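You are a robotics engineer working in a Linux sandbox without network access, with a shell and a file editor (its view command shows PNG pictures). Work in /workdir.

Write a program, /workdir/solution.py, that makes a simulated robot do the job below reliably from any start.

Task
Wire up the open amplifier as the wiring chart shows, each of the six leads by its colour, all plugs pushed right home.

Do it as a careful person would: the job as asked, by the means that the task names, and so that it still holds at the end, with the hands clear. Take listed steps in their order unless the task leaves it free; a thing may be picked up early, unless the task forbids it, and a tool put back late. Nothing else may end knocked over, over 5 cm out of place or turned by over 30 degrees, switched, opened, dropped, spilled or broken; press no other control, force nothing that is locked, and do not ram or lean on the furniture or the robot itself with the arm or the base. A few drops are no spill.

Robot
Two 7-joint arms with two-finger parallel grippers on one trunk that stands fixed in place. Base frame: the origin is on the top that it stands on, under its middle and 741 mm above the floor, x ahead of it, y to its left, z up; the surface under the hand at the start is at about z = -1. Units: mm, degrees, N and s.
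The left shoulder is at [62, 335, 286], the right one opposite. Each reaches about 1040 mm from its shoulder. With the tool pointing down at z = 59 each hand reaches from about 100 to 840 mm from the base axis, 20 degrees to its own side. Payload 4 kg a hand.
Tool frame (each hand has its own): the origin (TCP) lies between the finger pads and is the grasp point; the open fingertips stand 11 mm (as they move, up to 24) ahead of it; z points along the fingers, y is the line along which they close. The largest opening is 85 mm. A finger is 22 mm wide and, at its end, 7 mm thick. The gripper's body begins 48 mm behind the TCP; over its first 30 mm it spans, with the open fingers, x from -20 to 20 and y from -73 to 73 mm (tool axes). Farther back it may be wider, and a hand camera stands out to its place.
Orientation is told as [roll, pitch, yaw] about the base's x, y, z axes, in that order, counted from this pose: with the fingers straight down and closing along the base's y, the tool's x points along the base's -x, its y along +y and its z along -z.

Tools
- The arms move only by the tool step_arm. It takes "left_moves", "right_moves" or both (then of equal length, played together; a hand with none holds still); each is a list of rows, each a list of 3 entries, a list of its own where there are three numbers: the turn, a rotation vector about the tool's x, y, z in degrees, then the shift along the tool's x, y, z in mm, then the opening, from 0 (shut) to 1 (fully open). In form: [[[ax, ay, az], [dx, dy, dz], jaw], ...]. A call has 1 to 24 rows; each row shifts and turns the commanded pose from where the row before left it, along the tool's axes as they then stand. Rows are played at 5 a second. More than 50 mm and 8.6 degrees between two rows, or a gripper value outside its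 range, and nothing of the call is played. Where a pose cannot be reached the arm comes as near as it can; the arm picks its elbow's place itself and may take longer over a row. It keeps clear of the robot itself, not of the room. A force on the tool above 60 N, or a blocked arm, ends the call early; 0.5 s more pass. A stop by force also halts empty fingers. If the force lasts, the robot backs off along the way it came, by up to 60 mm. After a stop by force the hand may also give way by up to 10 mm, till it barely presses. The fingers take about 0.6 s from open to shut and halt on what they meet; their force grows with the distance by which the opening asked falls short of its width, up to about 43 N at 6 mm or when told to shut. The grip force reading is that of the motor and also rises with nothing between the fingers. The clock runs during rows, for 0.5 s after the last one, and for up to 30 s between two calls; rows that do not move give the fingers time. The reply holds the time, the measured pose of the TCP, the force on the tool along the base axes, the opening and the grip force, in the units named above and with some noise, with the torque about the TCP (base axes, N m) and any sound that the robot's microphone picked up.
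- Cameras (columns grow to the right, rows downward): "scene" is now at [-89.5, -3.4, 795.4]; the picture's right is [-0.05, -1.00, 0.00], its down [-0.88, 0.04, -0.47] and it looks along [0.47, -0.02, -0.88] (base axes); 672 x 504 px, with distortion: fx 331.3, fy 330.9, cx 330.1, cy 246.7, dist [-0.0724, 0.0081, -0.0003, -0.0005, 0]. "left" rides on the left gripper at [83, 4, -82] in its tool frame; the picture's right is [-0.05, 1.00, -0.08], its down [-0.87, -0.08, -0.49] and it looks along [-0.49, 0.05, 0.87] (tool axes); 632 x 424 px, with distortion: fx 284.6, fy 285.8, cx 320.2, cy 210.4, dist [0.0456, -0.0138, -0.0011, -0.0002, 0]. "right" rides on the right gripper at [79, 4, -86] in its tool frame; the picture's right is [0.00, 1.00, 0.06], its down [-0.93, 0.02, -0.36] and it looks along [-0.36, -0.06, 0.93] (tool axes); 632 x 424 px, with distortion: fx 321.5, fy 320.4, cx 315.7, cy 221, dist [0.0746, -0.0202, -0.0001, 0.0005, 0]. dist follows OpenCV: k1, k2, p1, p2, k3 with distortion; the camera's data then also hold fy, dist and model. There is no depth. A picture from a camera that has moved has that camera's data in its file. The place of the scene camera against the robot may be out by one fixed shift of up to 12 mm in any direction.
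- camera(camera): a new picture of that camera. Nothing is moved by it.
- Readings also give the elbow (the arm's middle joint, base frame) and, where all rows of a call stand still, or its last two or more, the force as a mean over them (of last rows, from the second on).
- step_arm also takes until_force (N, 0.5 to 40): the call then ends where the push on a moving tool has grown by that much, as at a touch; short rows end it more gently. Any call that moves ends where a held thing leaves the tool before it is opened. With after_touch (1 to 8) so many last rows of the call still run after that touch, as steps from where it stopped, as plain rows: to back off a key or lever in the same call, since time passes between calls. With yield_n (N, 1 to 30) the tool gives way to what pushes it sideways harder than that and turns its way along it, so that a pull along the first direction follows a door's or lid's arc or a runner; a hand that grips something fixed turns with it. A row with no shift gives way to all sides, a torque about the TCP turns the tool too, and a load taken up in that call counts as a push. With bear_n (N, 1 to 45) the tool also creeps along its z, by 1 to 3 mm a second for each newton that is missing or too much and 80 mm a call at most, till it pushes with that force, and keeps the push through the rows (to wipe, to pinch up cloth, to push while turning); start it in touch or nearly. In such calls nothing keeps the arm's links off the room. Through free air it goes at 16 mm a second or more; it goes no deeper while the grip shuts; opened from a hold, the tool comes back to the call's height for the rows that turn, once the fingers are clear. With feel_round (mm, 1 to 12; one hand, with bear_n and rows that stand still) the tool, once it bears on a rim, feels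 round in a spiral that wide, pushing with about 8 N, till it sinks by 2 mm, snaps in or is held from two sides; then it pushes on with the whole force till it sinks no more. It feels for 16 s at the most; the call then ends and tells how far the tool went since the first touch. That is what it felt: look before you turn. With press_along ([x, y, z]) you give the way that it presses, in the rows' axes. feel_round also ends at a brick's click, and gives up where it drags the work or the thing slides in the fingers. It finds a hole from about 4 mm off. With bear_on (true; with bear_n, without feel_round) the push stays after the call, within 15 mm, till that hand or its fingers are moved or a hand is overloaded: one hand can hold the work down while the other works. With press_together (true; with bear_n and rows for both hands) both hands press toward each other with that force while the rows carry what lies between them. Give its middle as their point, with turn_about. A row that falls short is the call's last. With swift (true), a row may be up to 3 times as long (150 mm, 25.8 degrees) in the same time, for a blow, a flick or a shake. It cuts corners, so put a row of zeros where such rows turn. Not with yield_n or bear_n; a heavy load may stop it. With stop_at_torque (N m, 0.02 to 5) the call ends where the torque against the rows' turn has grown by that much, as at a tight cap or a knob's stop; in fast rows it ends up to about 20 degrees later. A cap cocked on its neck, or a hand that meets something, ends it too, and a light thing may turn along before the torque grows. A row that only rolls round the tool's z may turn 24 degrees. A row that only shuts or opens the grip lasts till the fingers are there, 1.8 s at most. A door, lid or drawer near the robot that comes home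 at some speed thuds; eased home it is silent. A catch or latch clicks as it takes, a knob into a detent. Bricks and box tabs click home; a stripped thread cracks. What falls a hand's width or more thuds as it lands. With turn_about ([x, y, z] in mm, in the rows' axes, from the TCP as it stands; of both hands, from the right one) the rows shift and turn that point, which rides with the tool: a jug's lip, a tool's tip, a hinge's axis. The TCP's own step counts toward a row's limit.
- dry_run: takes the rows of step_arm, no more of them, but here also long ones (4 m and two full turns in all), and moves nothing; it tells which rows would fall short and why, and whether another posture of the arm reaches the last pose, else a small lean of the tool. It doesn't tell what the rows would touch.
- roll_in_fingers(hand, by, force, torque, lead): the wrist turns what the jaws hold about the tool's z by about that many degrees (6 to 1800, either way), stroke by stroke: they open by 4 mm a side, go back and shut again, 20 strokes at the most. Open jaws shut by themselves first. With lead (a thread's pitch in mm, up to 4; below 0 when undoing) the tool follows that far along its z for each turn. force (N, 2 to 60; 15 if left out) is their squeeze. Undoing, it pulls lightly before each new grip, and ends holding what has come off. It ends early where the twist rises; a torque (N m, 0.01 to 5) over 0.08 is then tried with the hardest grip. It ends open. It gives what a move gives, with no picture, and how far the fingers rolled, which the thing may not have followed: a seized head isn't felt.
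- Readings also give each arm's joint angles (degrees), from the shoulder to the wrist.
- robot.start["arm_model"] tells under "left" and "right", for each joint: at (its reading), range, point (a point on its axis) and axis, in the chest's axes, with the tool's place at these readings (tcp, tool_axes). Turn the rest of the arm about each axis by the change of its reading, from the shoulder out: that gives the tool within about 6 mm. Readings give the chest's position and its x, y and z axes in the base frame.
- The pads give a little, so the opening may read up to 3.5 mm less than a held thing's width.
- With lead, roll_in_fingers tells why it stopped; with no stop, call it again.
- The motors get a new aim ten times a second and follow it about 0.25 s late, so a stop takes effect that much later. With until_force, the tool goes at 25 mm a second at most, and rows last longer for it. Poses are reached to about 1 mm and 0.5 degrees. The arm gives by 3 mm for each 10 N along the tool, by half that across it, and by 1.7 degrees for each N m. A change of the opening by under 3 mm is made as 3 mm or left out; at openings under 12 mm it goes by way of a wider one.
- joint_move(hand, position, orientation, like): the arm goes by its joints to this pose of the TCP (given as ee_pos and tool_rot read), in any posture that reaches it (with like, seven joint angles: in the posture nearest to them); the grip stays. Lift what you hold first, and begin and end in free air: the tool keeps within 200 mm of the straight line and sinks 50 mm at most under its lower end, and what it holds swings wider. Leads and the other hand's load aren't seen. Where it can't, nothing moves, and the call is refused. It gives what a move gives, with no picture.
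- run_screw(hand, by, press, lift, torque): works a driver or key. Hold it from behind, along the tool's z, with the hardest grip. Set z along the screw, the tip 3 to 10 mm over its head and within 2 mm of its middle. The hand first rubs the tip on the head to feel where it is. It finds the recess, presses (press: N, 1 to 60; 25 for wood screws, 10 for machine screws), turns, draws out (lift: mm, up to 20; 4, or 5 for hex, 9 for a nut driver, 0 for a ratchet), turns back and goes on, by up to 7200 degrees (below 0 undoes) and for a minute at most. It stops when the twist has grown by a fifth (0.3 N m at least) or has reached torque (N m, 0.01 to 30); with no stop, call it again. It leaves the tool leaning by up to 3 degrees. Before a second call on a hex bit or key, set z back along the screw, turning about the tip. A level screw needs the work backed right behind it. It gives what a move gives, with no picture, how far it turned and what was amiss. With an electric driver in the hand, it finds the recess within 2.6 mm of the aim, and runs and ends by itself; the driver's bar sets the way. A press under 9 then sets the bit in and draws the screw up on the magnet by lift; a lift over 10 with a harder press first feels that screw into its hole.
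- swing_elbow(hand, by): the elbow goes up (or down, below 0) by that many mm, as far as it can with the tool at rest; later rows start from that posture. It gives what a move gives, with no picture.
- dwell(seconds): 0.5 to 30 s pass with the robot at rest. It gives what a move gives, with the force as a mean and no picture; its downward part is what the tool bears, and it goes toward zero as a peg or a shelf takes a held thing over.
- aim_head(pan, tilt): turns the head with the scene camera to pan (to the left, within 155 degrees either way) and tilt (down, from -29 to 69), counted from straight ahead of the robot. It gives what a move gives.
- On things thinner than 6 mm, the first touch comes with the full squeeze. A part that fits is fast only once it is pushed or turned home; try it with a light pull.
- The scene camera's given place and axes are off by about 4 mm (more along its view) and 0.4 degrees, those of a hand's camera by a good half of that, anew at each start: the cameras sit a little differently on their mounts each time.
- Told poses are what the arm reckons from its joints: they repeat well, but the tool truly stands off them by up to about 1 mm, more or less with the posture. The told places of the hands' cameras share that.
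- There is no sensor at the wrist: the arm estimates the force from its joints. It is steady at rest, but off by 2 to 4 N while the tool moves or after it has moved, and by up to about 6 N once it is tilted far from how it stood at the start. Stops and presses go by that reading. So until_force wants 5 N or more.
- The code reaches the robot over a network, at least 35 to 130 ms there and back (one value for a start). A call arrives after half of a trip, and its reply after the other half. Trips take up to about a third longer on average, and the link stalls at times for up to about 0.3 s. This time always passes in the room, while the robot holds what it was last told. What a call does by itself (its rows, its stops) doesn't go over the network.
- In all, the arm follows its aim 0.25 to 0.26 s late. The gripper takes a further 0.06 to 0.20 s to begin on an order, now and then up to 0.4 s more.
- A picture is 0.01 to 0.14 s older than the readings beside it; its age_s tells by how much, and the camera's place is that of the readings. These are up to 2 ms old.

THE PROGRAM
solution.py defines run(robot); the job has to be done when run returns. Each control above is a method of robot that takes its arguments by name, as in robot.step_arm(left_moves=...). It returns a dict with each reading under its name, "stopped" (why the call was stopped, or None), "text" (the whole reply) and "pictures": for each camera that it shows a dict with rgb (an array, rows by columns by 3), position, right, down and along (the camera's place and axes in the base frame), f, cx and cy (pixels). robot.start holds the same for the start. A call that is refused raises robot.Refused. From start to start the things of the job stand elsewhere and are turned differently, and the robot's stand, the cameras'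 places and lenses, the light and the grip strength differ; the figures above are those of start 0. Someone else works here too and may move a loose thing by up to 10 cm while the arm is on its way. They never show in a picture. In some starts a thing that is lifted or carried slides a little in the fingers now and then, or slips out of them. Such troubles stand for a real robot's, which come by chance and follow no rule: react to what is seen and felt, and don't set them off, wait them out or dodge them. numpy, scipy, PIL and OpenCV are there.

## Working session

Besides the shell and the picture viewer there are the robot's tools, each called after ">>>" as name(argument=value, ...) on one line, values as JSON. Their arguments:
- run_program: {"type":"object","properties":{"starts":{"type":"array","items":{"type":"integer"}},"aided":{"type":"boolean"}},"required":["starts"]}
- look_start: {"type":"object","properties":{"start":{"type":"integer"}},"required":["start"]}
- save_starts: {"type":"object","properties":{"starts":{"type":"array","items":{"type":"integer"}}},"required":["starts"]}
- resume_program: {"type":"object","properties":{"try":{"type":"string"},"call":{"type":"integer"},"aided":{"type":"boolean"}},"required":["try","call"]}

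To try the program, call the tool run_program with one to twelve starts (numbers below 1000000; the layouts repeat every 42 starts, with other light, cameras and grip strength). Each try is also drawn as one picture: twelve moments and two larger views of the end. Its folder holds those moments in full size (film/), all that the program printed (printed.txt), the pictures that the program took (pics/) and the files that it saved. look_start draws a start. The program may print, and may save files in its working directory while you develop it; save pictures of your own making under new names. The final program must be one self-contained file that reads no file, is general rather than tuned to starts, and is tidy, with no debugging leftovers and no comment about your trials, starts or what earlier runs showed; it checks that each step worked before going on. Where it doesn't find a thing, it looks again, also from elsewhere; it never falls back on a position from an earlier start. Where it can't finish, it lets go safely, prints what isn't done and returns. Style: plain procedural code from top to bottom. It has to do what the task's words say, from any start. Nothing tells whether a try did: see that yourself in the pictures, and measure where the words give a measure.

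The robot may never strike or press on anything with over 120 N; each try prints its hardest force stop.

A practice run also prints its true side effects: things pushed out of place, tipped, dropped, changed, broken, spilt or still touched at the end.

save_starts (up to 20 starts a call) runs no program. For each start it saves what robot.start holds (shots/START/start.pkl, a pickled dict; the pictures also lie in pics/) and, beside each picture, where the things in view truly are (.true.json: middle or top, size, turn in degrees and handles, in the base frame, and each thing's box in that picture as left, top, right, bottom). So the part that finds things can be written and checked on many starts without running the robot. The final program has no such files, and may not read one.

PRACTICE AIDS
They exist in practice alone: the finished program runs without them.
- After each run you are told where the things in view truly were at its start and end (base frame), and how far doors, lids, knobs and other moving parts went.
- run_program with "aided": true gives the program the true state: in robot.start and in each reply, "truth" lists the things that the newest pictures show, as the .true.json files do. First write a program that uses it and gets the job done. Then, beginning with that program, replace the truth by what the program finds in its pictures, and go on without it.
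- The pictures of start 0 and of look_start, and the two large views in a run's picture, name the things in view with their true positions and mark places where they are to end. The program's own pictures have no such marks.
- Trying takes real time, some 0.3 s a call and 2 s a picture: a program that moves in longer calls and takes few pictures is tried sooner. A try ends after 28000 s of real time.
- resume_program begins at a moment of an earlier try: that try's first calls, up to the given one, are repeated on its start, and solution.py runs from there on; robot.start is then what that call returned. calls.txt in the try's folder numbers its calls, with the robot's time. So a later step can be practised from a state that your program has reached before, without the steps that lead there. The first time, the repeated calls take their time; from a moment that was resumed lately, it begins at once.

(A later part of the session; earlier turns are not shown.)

```bash
cd /workdir && cat src/50_job.py
```

```text
# ---------------------------------------------------------------- handling the plugs

# Where the pin is tried, from the expected middle of the hole: (toward the hand, along the line of the fingers).
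PROBES = ((0, 0), (2.6, 0), (-2.6, 0), (1.3, 2.3), (-1.3, -2.3), (1.3, -2.3), (-1.3, 2.3),
          (5.2, 0), (-5.2, 0), (0, 4.6), (0, -4.6))
# The hardest push with a pinched plug, which would slide between the pads, and on a plug's back end.
GRIP_PUSH, SHOULDER_PUSH = 21.0, 32.0
# A plug with a cord caught under it seldom snaps up to the first of these pushes, and never up to the second.
WARY_PUSH, GENTLE_PUSH = 26.0, 19.0
# A plug that has yet to snap is held at least this far out by its socket's detent, unless it rests on something soft.
DETENT_HEIGHT = 1.6
# A plug that leans in its hole jams, so a push on its back end is tried from these offsets toward the hand.
WIGGLES = (0.0, 3.5, -3.0)
WIDEST_GAP = 1.3
PAD_CORNER = np.array([PAD_HALF_WIDTH, 0.0, FINGERTIP])
# A plug that stands in a socket can be taken this much deeper than one on the bench.
DEEPER = 4.0


def holds(hand, back=GRIP_BACK):
    gap = W.reading[hand + "_finger_gap"]
    return W.gap[hand] == 0 and (0.7 < gap < 9 if back == CORD_BACK else abs(gap - opening(play=0)) < 1.7)


def let_go(hand):
    set_gap(hand, max(opening(), W.reading[hand + "_finger_gap"] + 6 * (W.gap[hand] == 0)))
    withdraw(hand)


def forget_lead(colour, last_seen):
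    """Takes a lead that has been carried off out of the maps, and notes where to look for it."""
    W.ground[W.ground == ground_code(colour)] = BARE
    W.plugs = [plug for plug in W.plugs if plug.colour != colour]
    W.last_seen[colour], W.vain_steps[colour] = last_seen, []


def close_on(hand, p, R):
    """Comes down to a pose at the bench and shuts the fingers, unless they meet something on the way."""
    on_the_bench = tip_height(p, R) < 1.8
    if come_down(hand, p, R, (28, 15)):
        follow(hand, [(p - 5 * UP * on_the_bench, R)], 4.0, until_force=6)
        short = measured_pose(hand)[0][2] - p[2]
        if short < 2.5:
            shift(hand, UP * (0.8 if on_the_bench else -short))
            set_gap(hand, 0.0)


def take_up(pick):
    """Closes the fingers on a plug that lies on the bench.  Gives the place of its face in the tool's frame, or None."""
    hand = pick.hand
    W.tried_grips.append((hand, grip_point(pick.plug, pick.back), pick.lean))
    p, R = pick_pose(grip_point(pick.plug, pick.back), pick.plug.axis, pick.lean, pick.flip)
    set_gap(hand, opening())
    plug = go_to(hand, stand_off(p, R), R) and refine_plug([take(hand)], pick.plug, 6)
    if not plug:
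        W.plugs = [plug for plug in W.plugs if plug is not pick.plug]
        W.last_seen[pick.plug.colour] = middle_of(pick.plug)
        return None
    if pick.gap < W.gap[hand]:
        set_gap(hand, pick.gap)
    close_on(hand, *pick_pose(grip_point(plug, pick.back), plug.axis, pick.lean, pick.flip))
    if holds(hand, pick.back):
        p, R = measured_pose(hand)
        return (plug.face - p) @ R * [1, 0, 1]
    let_go(hand)
    return None


def put_down(hand, p, R):
    follow(hand, [(p - 3 * UP, R)], 4.0, until_force=6)
    let_go(hand)


def plan_laying(hand, face, lifts, targets):
    """Poses that take a held plug up by the first lift, and over to the first target, that the arm can make; or None.
    A lift is a run of rises with their shares of the turn."""
    p, R = measured_pose(hand)
    for lift, (end_p, end_R, end_q) in ((lift, target) for lift in lifts for target in targets):
        here, there = p + R @ face, end_p + end_R @ face
        stations = [(here + rise * W.scale * UP, share) for rise, share in ((0, 0), (25, 0)) + lift]
        stations += [(at_height(there, here[2] + min(lift[-1][0], 90)), 1), (there + 10 * UP, 1)]
        poses = plan_carry(hand, face, stations, end_q, end_R)
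        if poses:
            return poses
    return None


def lay_down(hand, colour, poses):
    """Carries a plug along poses and sets it on the bench under the last; if it snags, back where it came from."""
    p, R = measured_pose(hand)
    passed = feel_along(hand, poses)
    if passed == len(poses):
        p, R = poses[-1][0] - 10 * UP, poses[-1][1]
    else:
        follow(hand, poses[passed::-1], 25.0)
    W.ground[W.ground == ground_code(colour)] = BARE
    W.last_seen[colour] = p
    put_down(hand, p, R)


def move_plug(move):
    """Lays a plug in a better place.  A twisted lead is first lifted until it hangs, so that the twist falls out."""
    face = take_up(move)
    if face is not None:
        lifts = [((HANG_LENGTH, 0.5), (0.85 * HANG_LENGTH, 0.8))] * mate_within(move.plug, 60)
        lifts += [((90, 0.1),), ((50, 0.1),)]
        poses = plan_laying(move.hand, face, lifts, move.onward)
        if poses:
            lay_down(move.hand, move.plug.colour, poses)
        else:
            let_go(move.hand)


def drag_lead(colour, drag):
    """Draws a lead over the bench."""
    hand, p, R = drag.hand, drag.p, drag.R
    W.tried_grips.append((hand, drag.point, 0.0))
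    set_gap(hand, drag.gap)
    if go_to(hand, stand_off(p, R), R):
        close_on(hand, p, R)
        if holds(hand) or holds(hand, CORD_BACK):
            feel_along(hand, [(p + 14 * UP + share * drag.pull, R) for share in np.linspace(0, 1, 9)])
            forget_lead(colour, measured_pose(hand)[0] - 70 * unit(drag.pull))
        let_go(hand)


def route_to_socket(here, option, lead_in):
    """The stations of a plug's face from where it is to a point over its socket.

    The first plug of a lead goes so high that the other one hangs clear, covering the distance lead_in as it rises.
    It keeps that plug outside the case, sets it down at the landing and tows it in from there.
    """
    top = socket_top(option.socket)
    if option.landing is None:
        return ((here, 0), (here + 20 * UP, 0), (at_height(0.85 * here + 0.15 * top, top[2] + 65), 0.25),
                (at_height(0.5 * here + 0.5 * top, top[2] + 85), 0.85), (top + 10 * option.side + 62 * UP, 1))
    hang, way = top + option.landing, unit(option.landing)
    corners = []
    if off_case(np.linspace(here, hang, 30)[4:-4]).min() == 0 and off_case(here) > 0:
        corners = [from_amp((-CASE_HALF[0] - 45, np.clip(to_amp(end)[1], -CASE_HALF[1] - 30, CASE_HALF[1] + 30)), 0)
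                   for end in (here, hang)]
    plan = at_height([here] + corners + [hang], 0.0)
    plan[0] += lead_in * unit(at_height(W.amp_middle, 0.0) - plan[0])
    under = cells(np.linspace(plan[:-1], plan[1:], 30))
    plan[:, 2] = W.bench + HANG_LENGTH * W.scale + np.clip(np.maximum(W.heights[2][under], W.loops[under]).max(), 30, 130)
    gone = np.r_[0, np.cumsum(norm(np.diff(plan, axis=0)))]
    return ([(here, 0), (here + 40 * UP, 0)] + list(zip(plan, 0.3 + 0.5 * gone / gone[-1]))
            + [(at_height(hang, W.bench + 0.85 * HANG_LENGTH * W.scale), 0.93), (hang - 30 * way + TOW_HEIGHT * UP, 1),
               (top + 15 * way + TOW_HEIGHT * UP, 1)])


def plan_delivery(hand, face, options):
    """The first of some deliveries that the arm can make from where it holds a plug, with its poses; or None."""
    p, R = measured_pose(hand)
    for option in options[:6] + options[6:40:3]:
        for lead_in in (0, 70):
            option.poses = plan_carry(hand, face, route_to_socket(p + R @ face, option, lead_in), option.q, option.R)
            if option.poses:
                return option
    return None


def sight_socket(sightings, socket):
    """The top of a socket as the hand's camera has seen it from close by."""
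    def misses(x):
        return np.concatenate([x / (2.0, 2.0, 1.3)] + [
            (hole_misses(view, holes, x) / [[0.35 if hole[0] == socket else 1.2] for hole in holes]).ravel()
            for view, holes in sightings if holes])

    return socket_top(socket) + least_squares(misses, np.zeros(3), loss="soft_l1", f_scale=2.0).x


def level(hand):
    return measured_pose(hand)[0][2]


def touch_down(hand, most):
    """Goes down until the hand bears lightly on something, by so many millimetres at the most.  Gives its level."""
    shift(hand, -most * UP, 1.5, until_force=6)
    shift(hand, -2 * UP)
    return level(hand)


def bear_on(hand, spot, force):
    """One small step toward a downward force.  The hand keeps over a spot, unless that takes a great sideways force.
    Gives the force reached."""
    load = force_on(hand) - W.idle_force
    strain = max(norm(load[:2]) - 6 - load[2] / 4, 0) * unit(load[:2])
    sideways = 0.7 * (spot - measured_pose(hand)[0])[:2] + 0.4 * strain
    moved = shift(hand, at_height(sideways, -np.clip((force - load[2]) / 2.2, -12, 0.9 + force / 25)))
    return force_on(hand)[2] - W.idle_force[2] if moved else force


def bear_down(hand, spot, most, lowest):
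    """Pushes down until a force or a level is reached, or a snap has come."""
    for _ in range(24):
        if "snap" in W.sounds or level(hand) < lowest or bear_on(hand, spot, most + 3) > most:
            break


def ease_off(hand, spot, force=0.0):
    for _ in range(5):
        if bear_on(hand, spot, force) < force + 4 and norm((spot - measured_pose(hand)[0])[:2]) < 1.2:
            break


def press(hand, most, lowest, offsets=(0.0,)):
    """Pushes on a plug whose pin is in its hole, from one offset after another, until it snaps.  Tells whether it has."""
    start = measured_pose(hand)[0]
    for offset in offsets:
        if np.any(offset) and "snap" not in W.sounds and level(hand) > lowest:
            ease_off(hand, start + offset, 12)
        bear_down(hand, start + offset, most, lowest)
    return heard("snap")


def feel_for_hole(hand, face, option):
    """Sets the pin of the held plug into a socket's hole, where it sinks lower than on the flat beside it.
    Gives the socket's top and the place that the hand will have when the plug is home; or None."""
    socket, R = option.socket, option.R
    pin = W.scale * (13 if socket in JACK_SOCKETS else 9) * UP
    sightings = []
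    for aside, rise in ((0, 22), (5, 12)):
        view = take(hand)
        sightings.append((view, find_holes(view, 7)))
        top = sight_socket(sightings, socket)
        touch = top + pin - R @ face
        if not come_down(hand, touch + aside * R[:, 1], R, (rise,)):
            return None
    if not any(holes for _, holes in sightings):
        return None
    heard("snap")
    flat = touch_down(hand, 16)
    for along, across in PROBES if -7 < flat - touch[2] < 10 else ():
        aside = along * option.side + across * R[:, 1]
        spot = at_height(touch + aside, flat)
        in_place = shift(hand, 9 * UP) and come_down(hand, spot, R, (4, 2.5))
        W.idle_force = force_on(hand)
        if not (in_place and come_down(hand, spot, R, (-3.5,)) and holds(hand)):
            return None
        for sunk, force in ((0.7, 12), (1.6, 18)):
            if level(hand) < flat - sunk:
                bear_down(hand, spot, force, flat - 2.8)
        if level(hand) < flat - 2.8:
            return top + aside / 2, spot - pin
        flat = max(flat, level(hand) - 0.3)
    return None


def press_shoulder(hand, top, option, snapped, most):
    """Pushes a plug that stands in its socket right home by its back end, with the pads' corners on both sides of the
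    cord.  That gives more force than the grip does.  Tells whether it has snapped by now."""
    home = top + PLUG_BODY * W.scale * UP - option.R @ PAD_CORNER + (min(option.lean, 55) - 46) / 10 * option.side
    set_gap(hand, opening())
    if feel_along(hand, [(home + 17 * UP, option.R)]) and come_down(hand, home, option.R, (13, 10)):
        W.idle_force = force_on(hand)
        set_gap(hand, 5.5)
        if touch_down(hand, 14) > home[2] - 3:
            snapped = snapped or press(hand, most, home[2] - 3.5, np.outer(WIGGLES, option.side))
        if snapped:
            bear_down(hand, measured_pose(hand)[0], SHOULDER_PUSH - 2, home[2] - 7)
        ease_off(hand, measured_pose(hand)[0])
    return snapped


def take_standing(hand, top, grip):
    """Closes the open fingers on a plug that stands in a socket."""
    p, R = seated_pose(top - DEEPER * grip.side, grip.side, grip.lean)
    if follow(hand, [(p - 12 * R[:, 2] + 4 * UP, R)], 16.0) and follow(hand, [(p, R)], until_force=9):
        set_gap(hand, 0.0)
    return holds(hand)


def pull_out(hand, socket, snapped):
    """Draws a plug up out of its socket, gently and then with a tug, and tells whether it has come out in the fingers.
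    Until one that has snapped in pops or the hole shows, the amplifier hangs on it and has to be set down again."""
    (p, R), pops = measured_pose(hand), W.sounds.count("pop")
    for rise, stride in ((24, 3.0), (30, 15.0), (36, 36.0)):
        for _ in range(3):
            if level(hand) < p[2] + 18:
                follow(hand, [(p + rise * UP, R)], stride)
        if not snapped or W.sounds.count("pop") > pops or not holds(hand) or find_holes(take(hand), 4, [socket]):
            return holds(hand)
        follow(hand, [(p + 2 * UP, R)], 3.0)
    return False


def gap_shows(hand, colour, top):
    """Whether a gap shows under a plug from each of three heights, as a cord that passes in front of it would not."""
    p, R = measured_pose(hand)
    for next_rise in (12, 24, 0):
        if gap_under_plug(take(hand), colour, top) < WIDEST_GAP:
            return False
        feel_along(hand, [(p + next_rise * UP, R)])
    return True


def push_home(hand, colour, face, option):
    """Pushes a plug into its socket until it has snapped and no gap shows under it, or else takes it out again."""
    found = feel_for_hole(hand, face, option)
    if found is None:
        return False
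    top, home = found
    snapped = press(hand, GRIP_PUSH, home[2])
    at_detent = level(hand) > home[2] + DETENT_HEIGHT
    ease_off(hand, measured_pose(hand)[0])
    astray = measured_pose(hand)[0] - home
    snapped |= heard("snap")
    if not snapped and (astray[2] < -3 or norm(astray[:2]) > 4):
        return False
    doubts, pops = W.doubted.count(option.socket), W.sounds.count("pop")
    most = WARY_PUSH if option.landing is None and doubts < 2 else SHOULDER_PUSH
    snapped = press_shoulder(hand, top, option, snapped, most if at_detent or doubts > 3 else GENTLE_PUSH)
    set_gap(hand, opening())
    stays = snapped and W.sounds.count("pop") == pops
    if stays and (doubts > 3 or not gap_shows(hand, colour, top)):
        return True
    W.doubted.append(option.socket)
    W.vain_steps[colour] += ["pinch"] * bool(snapped or not at_detent)
    is_out = take_standing(hand, top + 2 * UP, option) and pull_out(hand, option.socket, stays)
    return stays and not is_out and W.sounds.count("pop") == pops


def stand_aside(hand, colour, face, mate):
    """Brings an upright plug down to a free spot of the bench, with its mate a little way ahead of the hand."""
    p, R = measured_pose(hand)
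    here = p + R @ face
    ways, heights = grid(WAYS, (16, 30, 50, 80)).reshape(-1, 2).T
    spots = at_height(mate + 80 * heading(ways), W.bench + heights)
< truncated lines 332-337 >
...ere[2]), 1), (spots[i], 1)), q[i], R)
        if poses:
            feel_along(hand, poses)
            return


def deliver(hand, colour, face, option):
    """Takes a held plug to a socket, pushes it home and lets go.  Failing that, lays it on the bench."""
    p, R = measured_pose(hand)
    first = option.landing is not None
    mate = socket_top(option.socket) + (170 * unit(option.landing) if first else 0)
    passed = feel_along(hand, option.poses)
    arrived = passed == len(option.poses)
    if arrived and holds(hand) and push_home(hand, colour, face, option):
        W.seated[option.socket] = colour
        W.tried_landings += [(option.socket, option.landing)] * first
        update_heights()
        forget_lead(colour, mate)
        return let_go(hand)
    W.tried_sides.append((hand, option.socket, option.side))
    if not holds(hand):
        forget_lead(colour, mate)
    else:
        way_back = [(measured_pose(hand)[0] + 24 * UP, option.R)] * arrived + option.poses[:max(passed - 1, 1)][::-1]
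        if arrived and first:
            feel_along(hand, way_back[:6])
            stand_aside(hand, colour, face, mate)
            forget_lead(colour, mate)
        elif feel_along(hand, way_back) == len(way_back):
            return put_down(hand, p, R)
    let_go(hand)


def plug_in(pick):
    face = take_up(pick)
    if face is not None:
        option = plan_delivery(pick.hand, face, pick.onward)
        if option:
            deliver(pick.hand, pick.plug.colour, face, option)
        else:
            let_go(pick.hand)


def come_up_to(grip):
    """Brings the open hand near to a plug that stands in a socket.  Gives the socket's top as seen from there, or None."""
    W.tried_sides.append((grip.hand, grip.socket, grip.side))
    p, R = seated_pose(socket_top(grip.socket), grip.side, grip.lean)
    set_gap(grip.hand, opening())
    if not go_to(grip.hand, stand_off(p, R), R):
        return None
    view = take(grip.hand)
    return sight_socket([(view, find_holes(view, 7))], grip.socket)


def unplug(colour, pull):
    """Pulls out a plug and lays it on the bench.  If its mate is loose, it is delivered anew instead, which lays that
    one out afresh."""
    hand, socket, top = pull.hand, pull.socket, come_up_to(pull)
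    if top is None:
        return
    pops = W.sounds.count("pop")
    del W.seated[socket]
    update_heights()
    if take_standing(hand, top, pull):
        p, R = measured_pose(hand)
        face = (top - p) @ R * [1, 0, 1]
        if anchor_of(colour) is None:
            option = plan_delivery(hand, face, pull.onward)
            if option and pull_out(hand, socket, True):
                return deliver(hand, colour, face, option)
        else:
            poses = plan_laying(hand, face, [((70, 0.1),)], pull.onward)
            if poses and pull_out(hand, socket, True):
                return lay_down(hand, colour, poses)
    if W.sounds.count("pop") == pops:
        W.seated[socket] = colour
        update_heights()
    let_go(hand)


def press_stray_plug(colour, socket):
    """Pushes home a plug that has been left standing loosely in its socket."""
    grip = best_grip(socket)
    top = grip and come_up_to(grip)
    if top is not None:
        heard("snap")
        if press_shoulder(grip.hand, top, grip, False, SHOULDER_PUSH):
            W.seated[socket] = colour
            update_heights()
            forget_lead(colour, W.last_seen.get(colour, top))
        let_go(grip.hand)


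# ---------------------------------------------------------------- keeping track

# Places on the bench, in the amplifier's measure, from which the leads are looked for.
LOOKOUTS = (((60, -290), "right"), ((-130, -270), "right"), ((-210, -70), "right"),
            ((-210, 70), "left"), ((-130, 270), "left"), ((70, 290), "left"))


def working_hand():
    return max(HANDS, key=lambda hand: np.abs(joints(hand) - rest_posture(hand)).max())


def look_down(hand, point, distance):
    return go_and_look(hand, point, distance) or go_and_look(other(hand), point, distance)


def search_amp():
    """Looks round for the amplifier with the head, the arms out of the way."""
    for hand in HANDS:
        rest(hand)
    for pan in (0, 25, -25):
        order(W.robot.aim_head, pan=pan, tilt=60)
        if spot_amp(take("scene")):
            return True
    return False


def sockets_seen(view):
    """How many sockets a picture shows where they are expected, empty or with their plugs."""
    return len(find_holes(view, 6)) + sum(plug_shows(view, socket) for socket in W.seated)


def follow_amp(view):
    """Finds the amplifier's place anew if a picture from above shows that it has moved.  Gives the latest picture."""
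    places = [(W.amp_middle, W.amp_yaw)]
    if sockets_seen(view) < 6 and (spot_amp(view) or search_amp()):
        places.append((W.amp_middle, W.amp_yaw))
        update_heights()
        view = look_down(view.camera, from_amp((-20, 0), 70), 300) or view
    fits = []
    for place, searches in [(place, (16, 5)) for place in places] + [(places[0], ())]:
        W.amp_middle, W.amp_yaw = place
        for search in searches:
            holes = find_holes(view, search)
            if holes and np.median(norm(hole_misses(view, holes, 0))) > 2:
                fit_amp([(view, holes)], False)
        fits.append((sockets_seen(view), W.amp_middle, W.amp_yaw))
    _, W.amp_middle, W.amp_yaw = max(fits, key=lambda fit: fit[0])
    update_heights()
    return view


def views_around(socket):
    """Pictures of a socket from one side after another, each taken when it is asked for."""
    return filter(None, (go_and_look(working_hand(), socket_top(socket) + 42 * UP, 250, 0.45 * way - UP)
                         for way in heading(np.radians([0, 90, -90, 180]))))


def plug_is_gone(socket):
    """Whether a socket, looked at from several sides, never shows its plug."""
    blanks = 0
    for view in views_around(socket):
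        if plug_shows(view, socket):
            return False
        blanks += sockets_seen(view) > 5
    return blanks > 1


def plug_is_left(socket):
    """Whether a socket that should be empty shows a plug, and never its hole."""
    if find_holes(W.top_view, 4, [socket]):
        return False
    shown = 0
    for view in views_around(socket):
        if find_holes(view, 4, [socket]):
            return False
        shown += plug_shows(view, socket)
    return shown > 1


def inspect_amp():
    """Strikes off the plugs that are no longer in their sockets, looking closely after a pop and at the end."""
    view = look_down(working_hand(), from_amp((-20, 0), 70), 300)
    if view:
        view = W.top_view = follow_amp(view)
        closely = heard("pop") or len(W.seated) == len(SOCKETS)
        for socket in list(W.seated):
            # From straight above, glare can make an empty socket look like a white plug.
            doubtful = closely and (W.seated[socket] == "white" or not plug_shows(view, socket))
            if find_holes(view, 4, [socket]) or doubtful and plug_is_gone(socket):
                forget_lead(W.seated.pop(socket), socket_top(socket))
        update_heights()


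def take_stock(colour):
    """Inspects the amplifier after work on a lead, and finishes off a plug that has stayed behind in a socket."""
    inspect_amp()
    for socket in 2 * W.wiring[colour]:
        if socket not in W.seated and any(where == socket for _, where, _ in W.tried_sides) and plug_is_left(socket):
            press_stray_plug(colour, socket)
            inspect_amp()


def loop_lies_on(socket, colour):
    """Whether a lead's loop, seen from above and from several sides, lies on an empty socket where a plug would pinch it.
    After a push there has failed, one that hangs close by counts too."""
    radius, height = (7.3, 22) if socket in W.doubted else (5.1, 10)
    places = grid(range(-7, 8), range(-7, 8))
    top = from_amp(SOCKETS[socket] + places[norm(places) < radius], SOCKET_HEIGHT)
    space = top + np.arange(1, height, 2)[:, None, None] * UP
    cord = likeness(W.top_view, *sample(W.top_view, space), colour, 1.0) > 0.5
    if cord[0].sum() < 5:
        return False
    for view in views_around(socket):
        cord &= likeness(view, *sample(view, space), colour, 1.0) > 0.3
        if cord.sum() < 12:
            return False
    return True


def clear_sockets(colour):
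    """Unplugs the finished leads whose loops lie on the sockets of this one.  They are wired again after it."""
    for socket, lead in ((socket, lead) for socket in open_sockets(colour) for lead in W.wiring if lead != "white"):
        in_the_way = lead not in W.taken_out and not open_sockets(lead) and loop_lies_on(socket, lead)
        pull = in_the_way and best_take_out(lead, socket)
        if pull:
            W.taken_out.append(lead)
            W.to_wire.insert(0, lead)
            unplug(lead, pull)
            laid = look_down(pull.hand, on_bench(pull.onward[0][0]), 280)
            if laid:
                survey(laid)
            take_stock(lead)


def next_step(colour):
    """Takes a fresh look at a lead's loose plugs, from one place after another, until they are all measured or there is
    a good way to go on.  Gives the best thing to do, or None."""
    guess = best_pick(colour, deliveries(colour)) if loose_plugs(colour) and colour not in W.last_seen else None
    spots = [middle_of(plug) for plug in sorted(loose_plugs(colour), key=lambda plug: not guess or plug is not guess.plug)]
    if len(spots) == 2 and norm(spots[0] - spots[1]) < 130:
        spots = [np.mean(spots, 0)]
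    if colour in W.last_seen:
        spots.insert(0, W.last_seen.pop(colour))
    close = [(guess.hand if guess else working_hand(), on_bench(spot), far) for far in (230, 350) for spot in spots]
    wide = [(who, from_amp(place, PLUG_RADIUS), 340) for place, who in LOOKOUTS]
    wide.sort(key=lambda look: norm(look[1] - (spots + [socket_top(W.wiring[colour][0])])[0]))
    step = None
    for look in close + wide[:3 if anchor_of(colour) is not None else None]:
        views = [look_down(*look)]
        if not views[0]:
            continue
        survey(views[0])
        update_heights()
        fresh = [plug for plug in loose_plugs(colour) if plug.view is views[0]]
        measured = list(filter(None, [measure_plug(views[0].camera, plug, views) for plug in fresh]))
        W.plugs = [plug for plug in W.plugs if all(plug is not old for old in fresh)] + measured
        if measured:
            second_try = step is not None
            step, effort = best_step(colour)
            if effort < 13 or len(measured) == len(open_sockets(colour)) or second_try:
                return step
    return best_step(colour)[0]


def wire_lead(colour):
    """Works on one lead until it is done, or for as long as there is something to try."""
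    clear_sockets(colour)
    for _ in range(14):
        step = next_step(colour) if open_sockets(colour) else None
        if step is None:
            return
        W.vain_steps[colour].append(step.kind)
        if step.kind == "move":
            move_plug(step)
        elif step.kind == "drag":
            drag_lead(colour, step)
        elif step.kind == "pick":
            plug_in(step)
        else:
            unplug(colour, step)
        if step.kind in ("pick", "pull"):
            take_stock(colour)
            clear_sockets(colour)


# ---------------------------------------------------------------- the job

def set_up(robot):
    vars(W).clear()
    W.robot, W.reading, W.sounds, W.random = robot, robot.start, "", np.random.default_rng(0)
    W.arm = {hand: arm_model(robot.start, hand) for hand in HANDS}
    W.gap = dict.fromkeys(HANDS, FULL_GAP)
    W.camera_fix = {camera: np.zeros(6) for camera in HANDS + ("scene",)}
    W.white = dict.fromkeys(HANDS, np.array([1.05, 1.03, 0.92]))
    W.camera_mount = {hand: (robot.start["pictures"][hand]["position"] - measured_pose(hand)[0]) @ measured_pose(hand)[1]
                      for hand in HANDS}
    W.scale, W.bench, W.wiring, W.seated = 1.0, -3.0, None, {}
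    W.plugs, W.last_seen, W.tried_grips, W.tried_sides, W.tried_landings, W.doubted = [], {}, [], [], [], []
    W.vain_steps = {colour: [] for colour in TINTS}
    W.heights, W.loops = [np.full(MAP_XY.shape[:2], 200.0)] * 3, np.zeros(MAP_XY.shape[:2])
    W.clutter = np.zeros(MAP_XY.shape[:2], bool)
    W.ground = np.full(MAP_XY.shape[:2], UNSEEN, np.int8)


def study_bench():
    """Measures the amplifier with both hands' cameras, reads the chart and maps the leads."""
    if not (spot_amp(as_view("scene", W.robot.start["pictures"]["scene"])) or search_amp()):
        return False
    W.chart = SimpleNamespace(foot=W.amp_middle + [125, 0], yaw=0.0, scale=1.5, lean=np.radians(30))
    update_heights()
    sightings, views = [], []
    for hand in HANDS:
        way = 1 if hand == "left" else -1
        colours = []
        for across, distance, yaw in ((0, 300, 0), (-60 * way, 240, way * np.pi / 2), (60 * way, 240, -way * np.pi / 2)):
            view = go_and_look(hand, from_amp((-20, across), SOCKET_HEIGHT + 5), distance, (0, -across / 120, -1), yaw)
            for search in (20, 5):
                holes = find_holes(view, search) if view else []
                if len(holes) > 3:
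                    fit_amp(sightings + [(view, holes)], True)
            if len(holes) > 3:
                sightings.append((view, holes))
                W.top_view = view
                colours += [hole[2] / hole[2].mean() for hole in holes]
                W.white[hand] = np.median(colours, 0)
        update_heights()
        for sideways in (0, 0.4, -0.4):
            if W.wiring is None:
                view = go_and_look(hand, at_height(W.amp_middle + [110, 0], W.bench + 150), 290, (1, sideways, -0.8), 0)
                score, chart = spot_chart(view) if view else (0, None)
                if score > 0.6:
                    W.chart, W.wiring = chart, read_chart(view, chart)
                    update_heights()
        views += [go_and_look(hand, from_amp(place, 30), 320) for place, who in LOOKOUTS if who == hand]
    for view in filter(None, views):
        survey(view)
    update_heights()
    return len(sightings) > 1 and W.wiring is not None


def run(robot):
    set_up(robot)
    if not study_bench():
        print("Not done: the amplifier or its wiring chart could not be made out; no lead is plugged in.")
        return
    W.to_wire, W.taken_out = 3 * wiring_order(), []
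    while W.to_wire:
        colour = W.to_wire.pop(0)
        try:
            wire_lead(colour)
        except robot.Refused as refusal:
            print(f"A move was refused while wiring the {colour} lead: {refusal}")
            let_go(working_hand())
    for hand in HANDS:
        rest(hand)
    for colour in W.wiring:
        for socket in open_sockets(colour):
            print(f"Not done: the {colour} lead is not plugged into {SOCKET_NAMES[socket]}.")
```

```bash
cd /workdir && cat src/00_head.py src/10_arm.py
```

```text
"""Wire up the open amplifier as its wiring chart shows.

The hand cameras survey the amplifier, read the chart and find the leads, which are then wired in the order in which the
finished ones stand least in the way.  A plug that lies on the bench is taken with the hand leaning toward its cord, so
that a quarter turn stands it upright over its socket; where that grip is out of reach, the plug or its whole lead is
first laid down in a better place.  The pin feels for the hole, and the plug is pushed until it snaps and then pressed
right home by its back end.  It counts as home while the pictures show it in its socket with no gap under it.
Lengths are in mm, joint angles and leans in degrees, other angles in radians.
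"""
from types import SimpleNamespace

import cv2
import numpy as np
from scipy import ndimage
from scipy.optimize import least_squares, linear_sum_assignment
from scipy.spatial.transform import Rotation

HANDS = ("right", "left")
UP = np.array([0.0, 0.0, 1.0])
TOOL_DOWN = np.diag([-1.0, 1.0, -1.0])
FULL_GAP = 85.0
FINGERTIP = 23.5
PAD_HALF_WIDTH = 11.0
GRIP_DEPTH = 5.6

# The amplifier at its nominal size, from its middle: (toward its back, toward its left); heights are above the bench.
SOCKET_NAMES = ("PLAYER OUT", "TONE IN", "TONE OUT", "POWER IN", "POWER DC", "POWER A", "POWER B",
                "MAINS AC", "SUPPLY AC", "SUPPLY DC", "SPEAKERS A", "SPEAKERS B")
SOCKETS = np.array([(-60, 120), (-60, 56), (-60, 10), (-72, -46), (-28, -46), (-60, -88), (-60, -130),
                    (28, 85), (28, 25), (28, -25), (28, -83), (28, -127)], float)
JACK_SOCKETS = (0, 1, 2, 3)
SOCKET_HEIGHT = 44.0
CASE_HALF = np.array([105.0, 160.0])
BOARDS = (((-95, -5, 90, 150), (50, 70, 135)), ((-95, -5, -15, 80), (35, 110, 60)),
          ((-95, -5, -150, -25), (140, 35, 35)), ((5, 95, 60, 150), (80, 80, 85)),
          ((5, 95, -50, 50), (130, 95, 35)), ((5, 95, -150, -60), (40, 42, 50)))
CASE_PARTS = (((-105, 105, -160, 160), 36), ((-117, -105, -140, -50), 27), ((37, 93, 84, 142), 65),
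              ((63, 79, 31, 47), 51), ((63, 79, -47, -31), 51))
# The chart draws the amplifier to scale; this is its sheet in the same measure.
CHART_SHEET = (-110, 135, -175, 175)

# A plug at its nominal size.  Its place is the middle of the face that the pin stands on, its axis points along the pin.
PLUG_RADIUS = 6.4
PLUG_BODY = 25.0
PLUG_SLEEVE = 7.5
CORD_RADIUS = 1.5
CORD_LENGTH = 212.0
HANG_LENGTH = 240.0
# The loop of a lead that is plugged in may stand or flop this far from the line between its plugs.
LOOP_RADIUS = 84.0

# All that the program knows of the robot and the bench.
W = SimpleNamespace()


# ---------------------------------------------------------------- geometry

def unit(v):
    v = np.asarray(v, float)
    return v / np.maximum(np.linalg.norm(v, axis=-1, keepdims=True), 1e-9)


def norm(v):
    return np.linalg.norm(v, axis=-1)


def turn(axis, angle):
    """Rotation matrices about one axis by an array of angles."""
    k = np.cross(np.eye(3), axis)
    angle = np.asarray(angle, float)[..., None, None]
    return np.eye(3) + np.sin(angle) * k + (1 - np.cos(angle)) * (k @ k)


def rotvec(R):
    return Rotation.from_matrix(R).as_rotvec()


def heading(angle):
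    return np.stack([np.cos(angle), np.sin(angle), np.zeros(np.shape(angle))], -1)


def at_height(xy, z):
    xy = np.asarray(xy, float)[..., :2]
    return np.concatenate([xy, np.broadcast_to(z, xy.shape[:-1])[..., None]], -1)


def grid(*axes):
    return np.stack(np.meshgrid(*axes, indexing="ij"), -1).astype(float)


def in_box(xy, box, margin=0.0):
    return ((xy[..., 0] > box[0] - margin) & (xy[..., 0] < box[1] + margin)
            & (xy[..., 1] > box[2] - margin) & (xy[..., 1] < box[3] + margin))


def segment_distance(points, a, b):
    a, b = np.asarray(a, float), np.asarray(b, float)
    t = np.clip((points - a) @ (b - a) / max((b - a) @ (b - a), 1e-9), 0, 1)
    return norm(points - a - t[..., None] * (b - a))


def disc(radius):
    size = 2 * int(round(radius)) + 1
    return cv2.getStructuringElement(cv2.MORPH_ELLIPSE, (size, size))


def from_amp(xy, height):
    """Base-frame points of nominal places on the amplifier."""
    return W.scale * at_height(xy, height) @ turn(UP, W.amp_yaw).T + at_height(W.amp_middle, W.bench)


def to_amp(points):
    return (np.asarray(points)[..., :2] - W.amp_middle) @ turn(UP, W.amp_yaw)[:2, :2] / W.scale


def socket_top(socket):
    return from_amp(SOCKETS[socket], SOCKET_HEIGHT)


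def off_case(points):
    """How far points lie outside the amplifier's outline."""
    return W.scale * norm(np.maximum(np.abs(to_amp(points)) - CASE_HALF, 0))


# ---------------------------------------------------------------- the arms' kinematics

def arm_model(start, hand):
    told = start["arm_model"][hand]
    arm = SimpleNamespace(at=np.array(told["at"]), axes=unit(told["axis"]), tool=np.array(told["tool_axes"]).T,
                          points=np.vstack([told["point"], told["tcp"]]) + start["chest position"])
    arm.low, arm.high = np.array(told["range"]).T + [[7, 7, 7, 16, 7, 6, 7], [-7, -7, -7, -4, -7, -6, -7]]
    arm.signs = np.array([np.sign(arm.axes[i] @ (arm.points[i + 1] - arm.points[i])) for i in (0, 2, 4, 6)])
    upright, _, arm.upright_tool = forward(arm, np.zeros(7))
    arm.shoulder = np.array([upright[0, 0], upright[0, 1], upright[1, 2]])
    arm.lengths = np.diff(upright[1::2, 2])
    return arm


def forward(arm, q):
    """Points on the seven joints and the TCP, the joints' axes and the tool's axes, for an array of postures."""
    q = np.asarray(q, float)
    R = np.broadcast_to(np.eye(3), q.shape[:-1] + (3, 3))
    points, axes = [np.broadcast_to(arm.points[0], q.shape[:-1] + (3,))], []
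    for i in range(7):
        axes.append(R @ arm.axes[i])
        R = R @ turn(arm.axes[i], np.radians(q[..., i] - arm.at[i]))
        points.append(points[-1] + R @ (arm.points[i + 1] - arm.points[i]))
    return np.stack(points, -2), np.stack(axes, -2), R @ arm.tool


def inverse(arm, p, R, swing):
    """Postures for an array of poses, with the elbow swung by that angle from its highest place."""
    upper, fore, hand = arm.lengths
    wrist = p - hand * R[..., 2] - arm.shoulder
    reach = np.clip(norm(wrist), 120, upper + fore - 0.1)[..., None]
    out = unit(wrist)
    high = unit(UP - out * out[..., 2:])
    side = high * np.cos(swing) + np.cross(out, high) * np.sin(swing)
    along = (upper ** 2 + reach ** 2 - fore ** 2) / (2 * reach)
    elbow = along * out + np.sqrt(upper ** 2 - along ** 2) * side
    frame, q = np.eye(3), []
    for link in (elbow / upper, (reach * out - elbow) / fore, R[..., 2]):
        local = np.einsum("...ji,...j->...i", frame, link)
        q += [np.arctan2(local[..., 1], local[..., 0]), np.arccos(np.clip(local[..., 2], -1, 1))]
        frame = frame @ turn(UP, q[-2]) @ turn([0.0, 1.0, 0.0], q[-1])
    rest = np.swapaxes(frame, -1, -2) @ R @ arm.upright_tool.T
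    q = np.degrees(np.stack(q + [np.arctan2(rest[..., 1, 0], rest[..., 0, 0])], -1))
    q[..., ::2] *= arm.signs
    return q


def other(hand):
    return HANDS[1 - HANDS.index(hand)]


def joints(hand):
    return np.array(W.reading[hand + "_joint angles"])


def measured_pose(hand):
    R = Rotation.from_euler("xyz", W.reading[hand + "_tool_rot"], degrees=True).as_matrix() @ TOOL_DOWN
    return np.array(W.reading[hand + "_ee_pos"]), R


def rest_posture(hand):
    """Folded up beside the work."""
    return np.array([-12, -8, 0, 76, 0, 106, 120] if hand == "right" else [-35, -8, 0, 76, 0, 106, -120], float)


# ---------------------------------------------------------------- clearances

CELL = 2.0
MAP_CORNER = np.array([-300.0, -800.0])
MAP_XY = grid(np.arange(560), np.arange(950)) * CELL + MAP_CORNER
MAST = (((0, 0, 0), (0, 0, 50), 50), ((-80, 0, 100), (45, 0, 100), 36), ((0, 0, 100), (-140, 0, 800), 30),
        ((-130, 0, 800), (-110, 0, 820), 80))
ROBOT_PARTS = (((-135, 79, -27, 27), 115), ((-150, 15, -27, 27), 800), ((-10, 118, 262, 398), 25),
               ((-10, 118, -398, -262), 25))


def cells(points):
    index = np.rint((np.asarray(points)[..., :2] - MAP_CORNER) / CELL).astype(int)
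    return np.clip(index[..., 0], 0, MAP_XY.shape[0] - 1), np.clip(index[..., 1], 0, MAP_XY.shape[1] - 1)


def update_heights():
    """Maps of how high things stand above the bench: as they are, and widened for the hand and for the arm."""
    height = np.where(W.clutter, 40, 0).astype(np.float32)
    for foot, top in (((0, 0), 115), (W.arm["left"].shoulder[:2], 340), (W.arm["right"].shoulder[:2], 340)):
        height[norm(MAP_XY - foot) < 55] = top
    for box, top in ROBOT_PARTS:
        height = np.maximum(height, top * in_box(MAP_XY, box), dtype=np.float32)
    local = to_amp(MAP_XY)
    near = in_box(local, CASE_PARTS[0][0], 60)
    local, tops, loops = local[near], height[near], np.zeros(near.sum())
    for box, top in CASE_PARTS:
        tops[in_box(local, box)] = top * W.scale
    for socket, place in enumerate(SOCKETS):
        tops[np.abs(local - place).max(-1) < 9.5] = SOCKET_HEIGHT * W.scale
        if socket in W.seated:
            tops[norm(local - place) < 7] = (SOCKET_HEIGHT + PLUG_BODY) * W.scale
            tops[norm(local - place) < 4] = (SOCKET_HEIGHT + PLUG_BODY + PLUG_SLEEVE + 2) * W.scale
    for colour in set(W.seated.values()):
        ends = [SOCKETS[socket] for socket in W.seated if W.seated[socket] == colour]
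        away = segment_distance(local, ends[0], ends[-1]) / LOOP_RADIUS
        dome = SOCKET_HEIGHT + PLUG_BODY + PLUG_SLEEVE + LOOP_RADIUS * np.sqrt(np.maximum(1 - away ** 2, 0))
        loops = np.maximum(loops, W.scale * dome * (away < 0.2 + 0.3 * len(ends)))
    height[near] = tops
    behind, beside = np.moveaxis((MAP_XY - W.chart.foot) @ turn(UP, W.chart.yaw)[:2, :2], -1, 0)
    half_width = CHART_SHEET[3] * W.chart.scale + 4
    stands = (behind > -4) & ((np.abs(beside) < half_width) | (beside < -half_width - 200))
    height[stands] = np.minimum(10 + (behind[stands] + 4) / np.tan(W.chart.lean), 275)
    height[behind > 190] = 2000
    W.heights = [cv2.dilate(height, disc(reach / CELL)) for reach in (2, 8, 46)]
    W.loops = np.zeros_like(height)
    W.loops[near] = loops


def box_points(x, y, z, spacing):
    """Points on the faces of a box that is given by its three ranges."""
    axes = [np.linspace(a, b, max(2, int(np.ceil(abs(b - a) / spacing)) + 1)) for a, b in (x, y, z)]
    inner = np.zeros([len(a) for a in axes], bool)
    inner[1:-1, 1:-1, 1:-1] = True
    return grid(*axes)[~inner]


def hand_points(hand, gap):
    """Points on the two fingertips and on the rest of the hand, in the tool's frame."""
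    half = gap / 2
    tip = np.vstack([box_points((-11, 11), (half, half + 7), (18, FINGERTIP), 6),
                     box_points((-11, 11), (half, half + 12), (-11, 14), 8)])
    links = np.vstack([box_points((-16, 16), (half + 3, half + 24), (-34, -16), 16),
                       box_points((-19, 19), (7, 54 + half / 2), (-78, -50), 16)])
    x, y, z = W.camera_mount[hand]
    ring = grid(np.radians(np.arange(0, 360, 24)), (-98, -116, -134, -152, -175, -200)).reshape(-1, 2)
    body = [links, links * [1, -1, 1], 39 * heading(ring[:, 0]) + ring[:, 1:] * UP,
            box_points((-56, -40), (-16, 16), (-120, -77), 16), box_points((56, 72), (-46, 46), (-165, -128), 16),
            box_points((x - 10, x + 14), (y - 20, y + 20), (z - 22, z + 5), 14)]
    return np.vstack([tip, tip * [1, -1, 1]]), np.vstack(body)


def hand_clearance(hand, p, R, gap):
    """For an array of poses: the free height under the fingertips (the bare bench aside), under the rest of the hand,
    and over the loops of the leads that are plugged in."""
    tips, body = (p[:, None] + points @ np.swapaxes(R, 1, 2) - W.bench * UP for points in hand_points(hand, gap))
    under = W.heights[0][cells(tips)]
    whole = np.concatenate([tips[:, ::8], body], 1)
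    return ((tips[..., 2] - np.where(under > 0, under, -100)).min(1), (body[..., 2] - W.heights[1][cells(body)]).min(1),
            (whole[..., 2] - W.loops[cells(whole)]).min(1))


def depth_in_loops(hand, p, R):
    """For an array of poses: how deep the hand is, on the mean, among the loops that it could catch on."""
    body = p[:, None] + hand_points(hand, 2 * PLUG_RADIUS)[1] @ np.swapaxes(R, 1, 2) - W.bench * UP
    return np.maximum(W.loops[cells(body)] - body[..., 2], 0).mean(1)


def arm_balls(points):
    """Middles and radii of balls along the arm, from the upper arm to the fingers."""
    links = ((1, 3, 0.5, 50), (1, 3, 0.75, 50), (1, 3, 1.0, 55), (3, 5, 0.25, 48), (3, 5, 0.5, 45), (3, 5, 0.75, 45),
             (5, 7, 0.0, 52), (5, 7, 0.2, 44), (5, 7, 0.38, 42), (5, 7, 0.55, 58), (5, 7, 0.78, 56), (5, 7, 1.0, 24))
    balls = np.stack([points[..., a, :] * (1 - t) + points[..., b, :] * t for a, b, t, _ in links], -2)
    return balls, np.array([link[3] for link in links])


def robot_gaps(hand, points, other_posture):
    """How far each ball of the arm is from the mast, from the other arm and from the arm's own base."""
    balls, radii = arm_balls(points)
    far = forward(W.arm[other(hand)], other_posture)[0]
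    rods = MAST + ((far[0] * [1, 1, 0], far[1], 70), (far[1], far[3], 70), (far[3], far[5], 50), (far[5], far[7], 75))
    gaps = np.min([segment_distance(balls, a, b) - radius for a, b, radius in rods], 0)
    shoulder = W.arm[hand].shoulder
    gaps[..., 5:] = np.minimum(gaps[..., 5:], segment_distance(balls[..., 5:, :], shoulder * [1, 1, 0], shoulder) - 55)
    return gaps - radii


def arm_clearance(hand, q, other_posture):
    """The least distance of the arm from the robot and from the room, for an array of postures."""
    points = forward(W.arm[hand], q)[0]
    balls, radii = arm_balls(points)
    above = (balls[..., 2] - W.bench - W.heights[2][cells(balls)] - 0.6 * radii)[..., :9]
    beside = balls[..., 1] - min(W.arm["right"].shoulder[1] - 110, W.amp_middle[1] - 650)
    return np.min([gaps.min(-1) for gaps in (robot_gaps(hand, points, other_posture), above, beside)], 0)


def postures(hand, p, R):
    """The best posture for each pose and its cost, which is infinite where there is no clear one."""
    arm = W.arm[hand]
    best, least = np.zeros((len(p), 7)), np.full(len(p), np.inf)
    for swing in (0.0, 0.35, -0.35, 0.7, -0.7):
        todo = np.flatnonzero(least > 2 * abs(swing) + 0.3)
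        q = inverse(arm, p[todo], R[todo], swing)
        room = np.minimum(q - arm.low, arm.high - q).min(-1)
        todo, q, room = todo[room > 0], q[room > 0], room[room > 0]
        clear = arm_clearance(hand, q, rest_posture(other(hand)))
        cost = (2 * abs(swing) + 2 * np.maximum(1 - room / 12, 0) + 2 * np.maximum(1 - clear / 40, 0)
                + 2 * np.maximum(1 - q[:, 5] / 20, 0) + np.maximum(q[:, 0] - 80, 0) / 8 + np.where(clear > 8, 0, np.inf))
        better = cost < least[todo]
        best[todo[better]], least[todo[better]] = q[better], cost[better]
    return best, least


def stand_off(p, R):
    """Where the hand comes from, and goes back to, when it works at a pose."""
    return p - 40 * R[..., 2] + 30 * UP


def rate_poses(hand, p, R, gap):
    """Postures and costs of poses at the work: the arm reaches them from their stand-offs, and the hand is clear."""
    q, cost = postures(hand, p, R)
    for ok in np.array_split(np.flatnonzero(np.isfinite(cost)), 1 + len(p) // 2000):
        tips, body, _ = hand_clearance(hand, p[ok], R[ok], gap)
        cost[ok] += np.where((tips > 0) & (body > 3), 2 * np.maximum(1 - body / 18, 0), np.inf)
        ok = ok[np.isfinite(cost[ok])]
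        back = stand_off(p[ok], R[ok])
        back_q, back_cost = postures(hand, back, R[ok])
        clear = (np.abs(back_q - q[ok]).max(-1) < 100) & (np.minimum(*hand_clearance(hand, back, R[ok], gap)[:2]) > 0)
        cost[ok] += np.where(clear, 0.3 * back_cost + 1.3 * np.sqrt(depth_in_loops(hand, p[ok], R[ok])), np.inf)
    return q, cost


def grip_pose(point, axis, side, lean, flip=1.0):
    """Tool poses that pinch a rod at a point with the corners of the pads.

    The hand stands on the given side of the rod and leans back from square by the given angle, away from where the
    axis points.  With flip = 1 its camera is on the side that the axis points to.
    """
    lean = np.radians(np.asarray(lean, float))[..., None]
    z = np.sin(lean) * axis - np.cos(lean) * side
    across = np.cos(lean) * axis + np.sin(lean) * side
    x = np.asarray(flip)[..., None] * across
    slant = np.maximum(np.abs(lean), 1e-3)
    chord_middle = (np.minimum(GRIP_DEPTH / np.tan(slant), 2 * PAD_HALF_WIDTH) - GRIP_DEPTH * np.tan(slant)) / 2
    way = np.where(lean < 0, -1, 1)
    corner = point - way * chord_middle * axis - GRIP_DEPTH * side
    return corner + way * PAD_HALF_WIDTH * across - FINGERTIP * z, np.stack([x, np.cross(z, x), z], -1)


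def tip_height(p, R):
    return p[..., 2] + FINGERTIP * R[..., 2, 2] - PAD_HALF_WIDTH * np.abs(R[..., 2, 0]) - W.bench


def pick_pose(point, axis, lean, flip=1.0):
    """Tool poses that pinch a lead from above, as deeply as the bench allows."""
    side = unit(UP - axis * axis[..., 2:])
    p, R = grip_pose(point, axis, side, lean, flip)
    return p + np.maximum(0.8 - tip_height(p, R), 0)[..., None] * side / side[..., 2:], R
```

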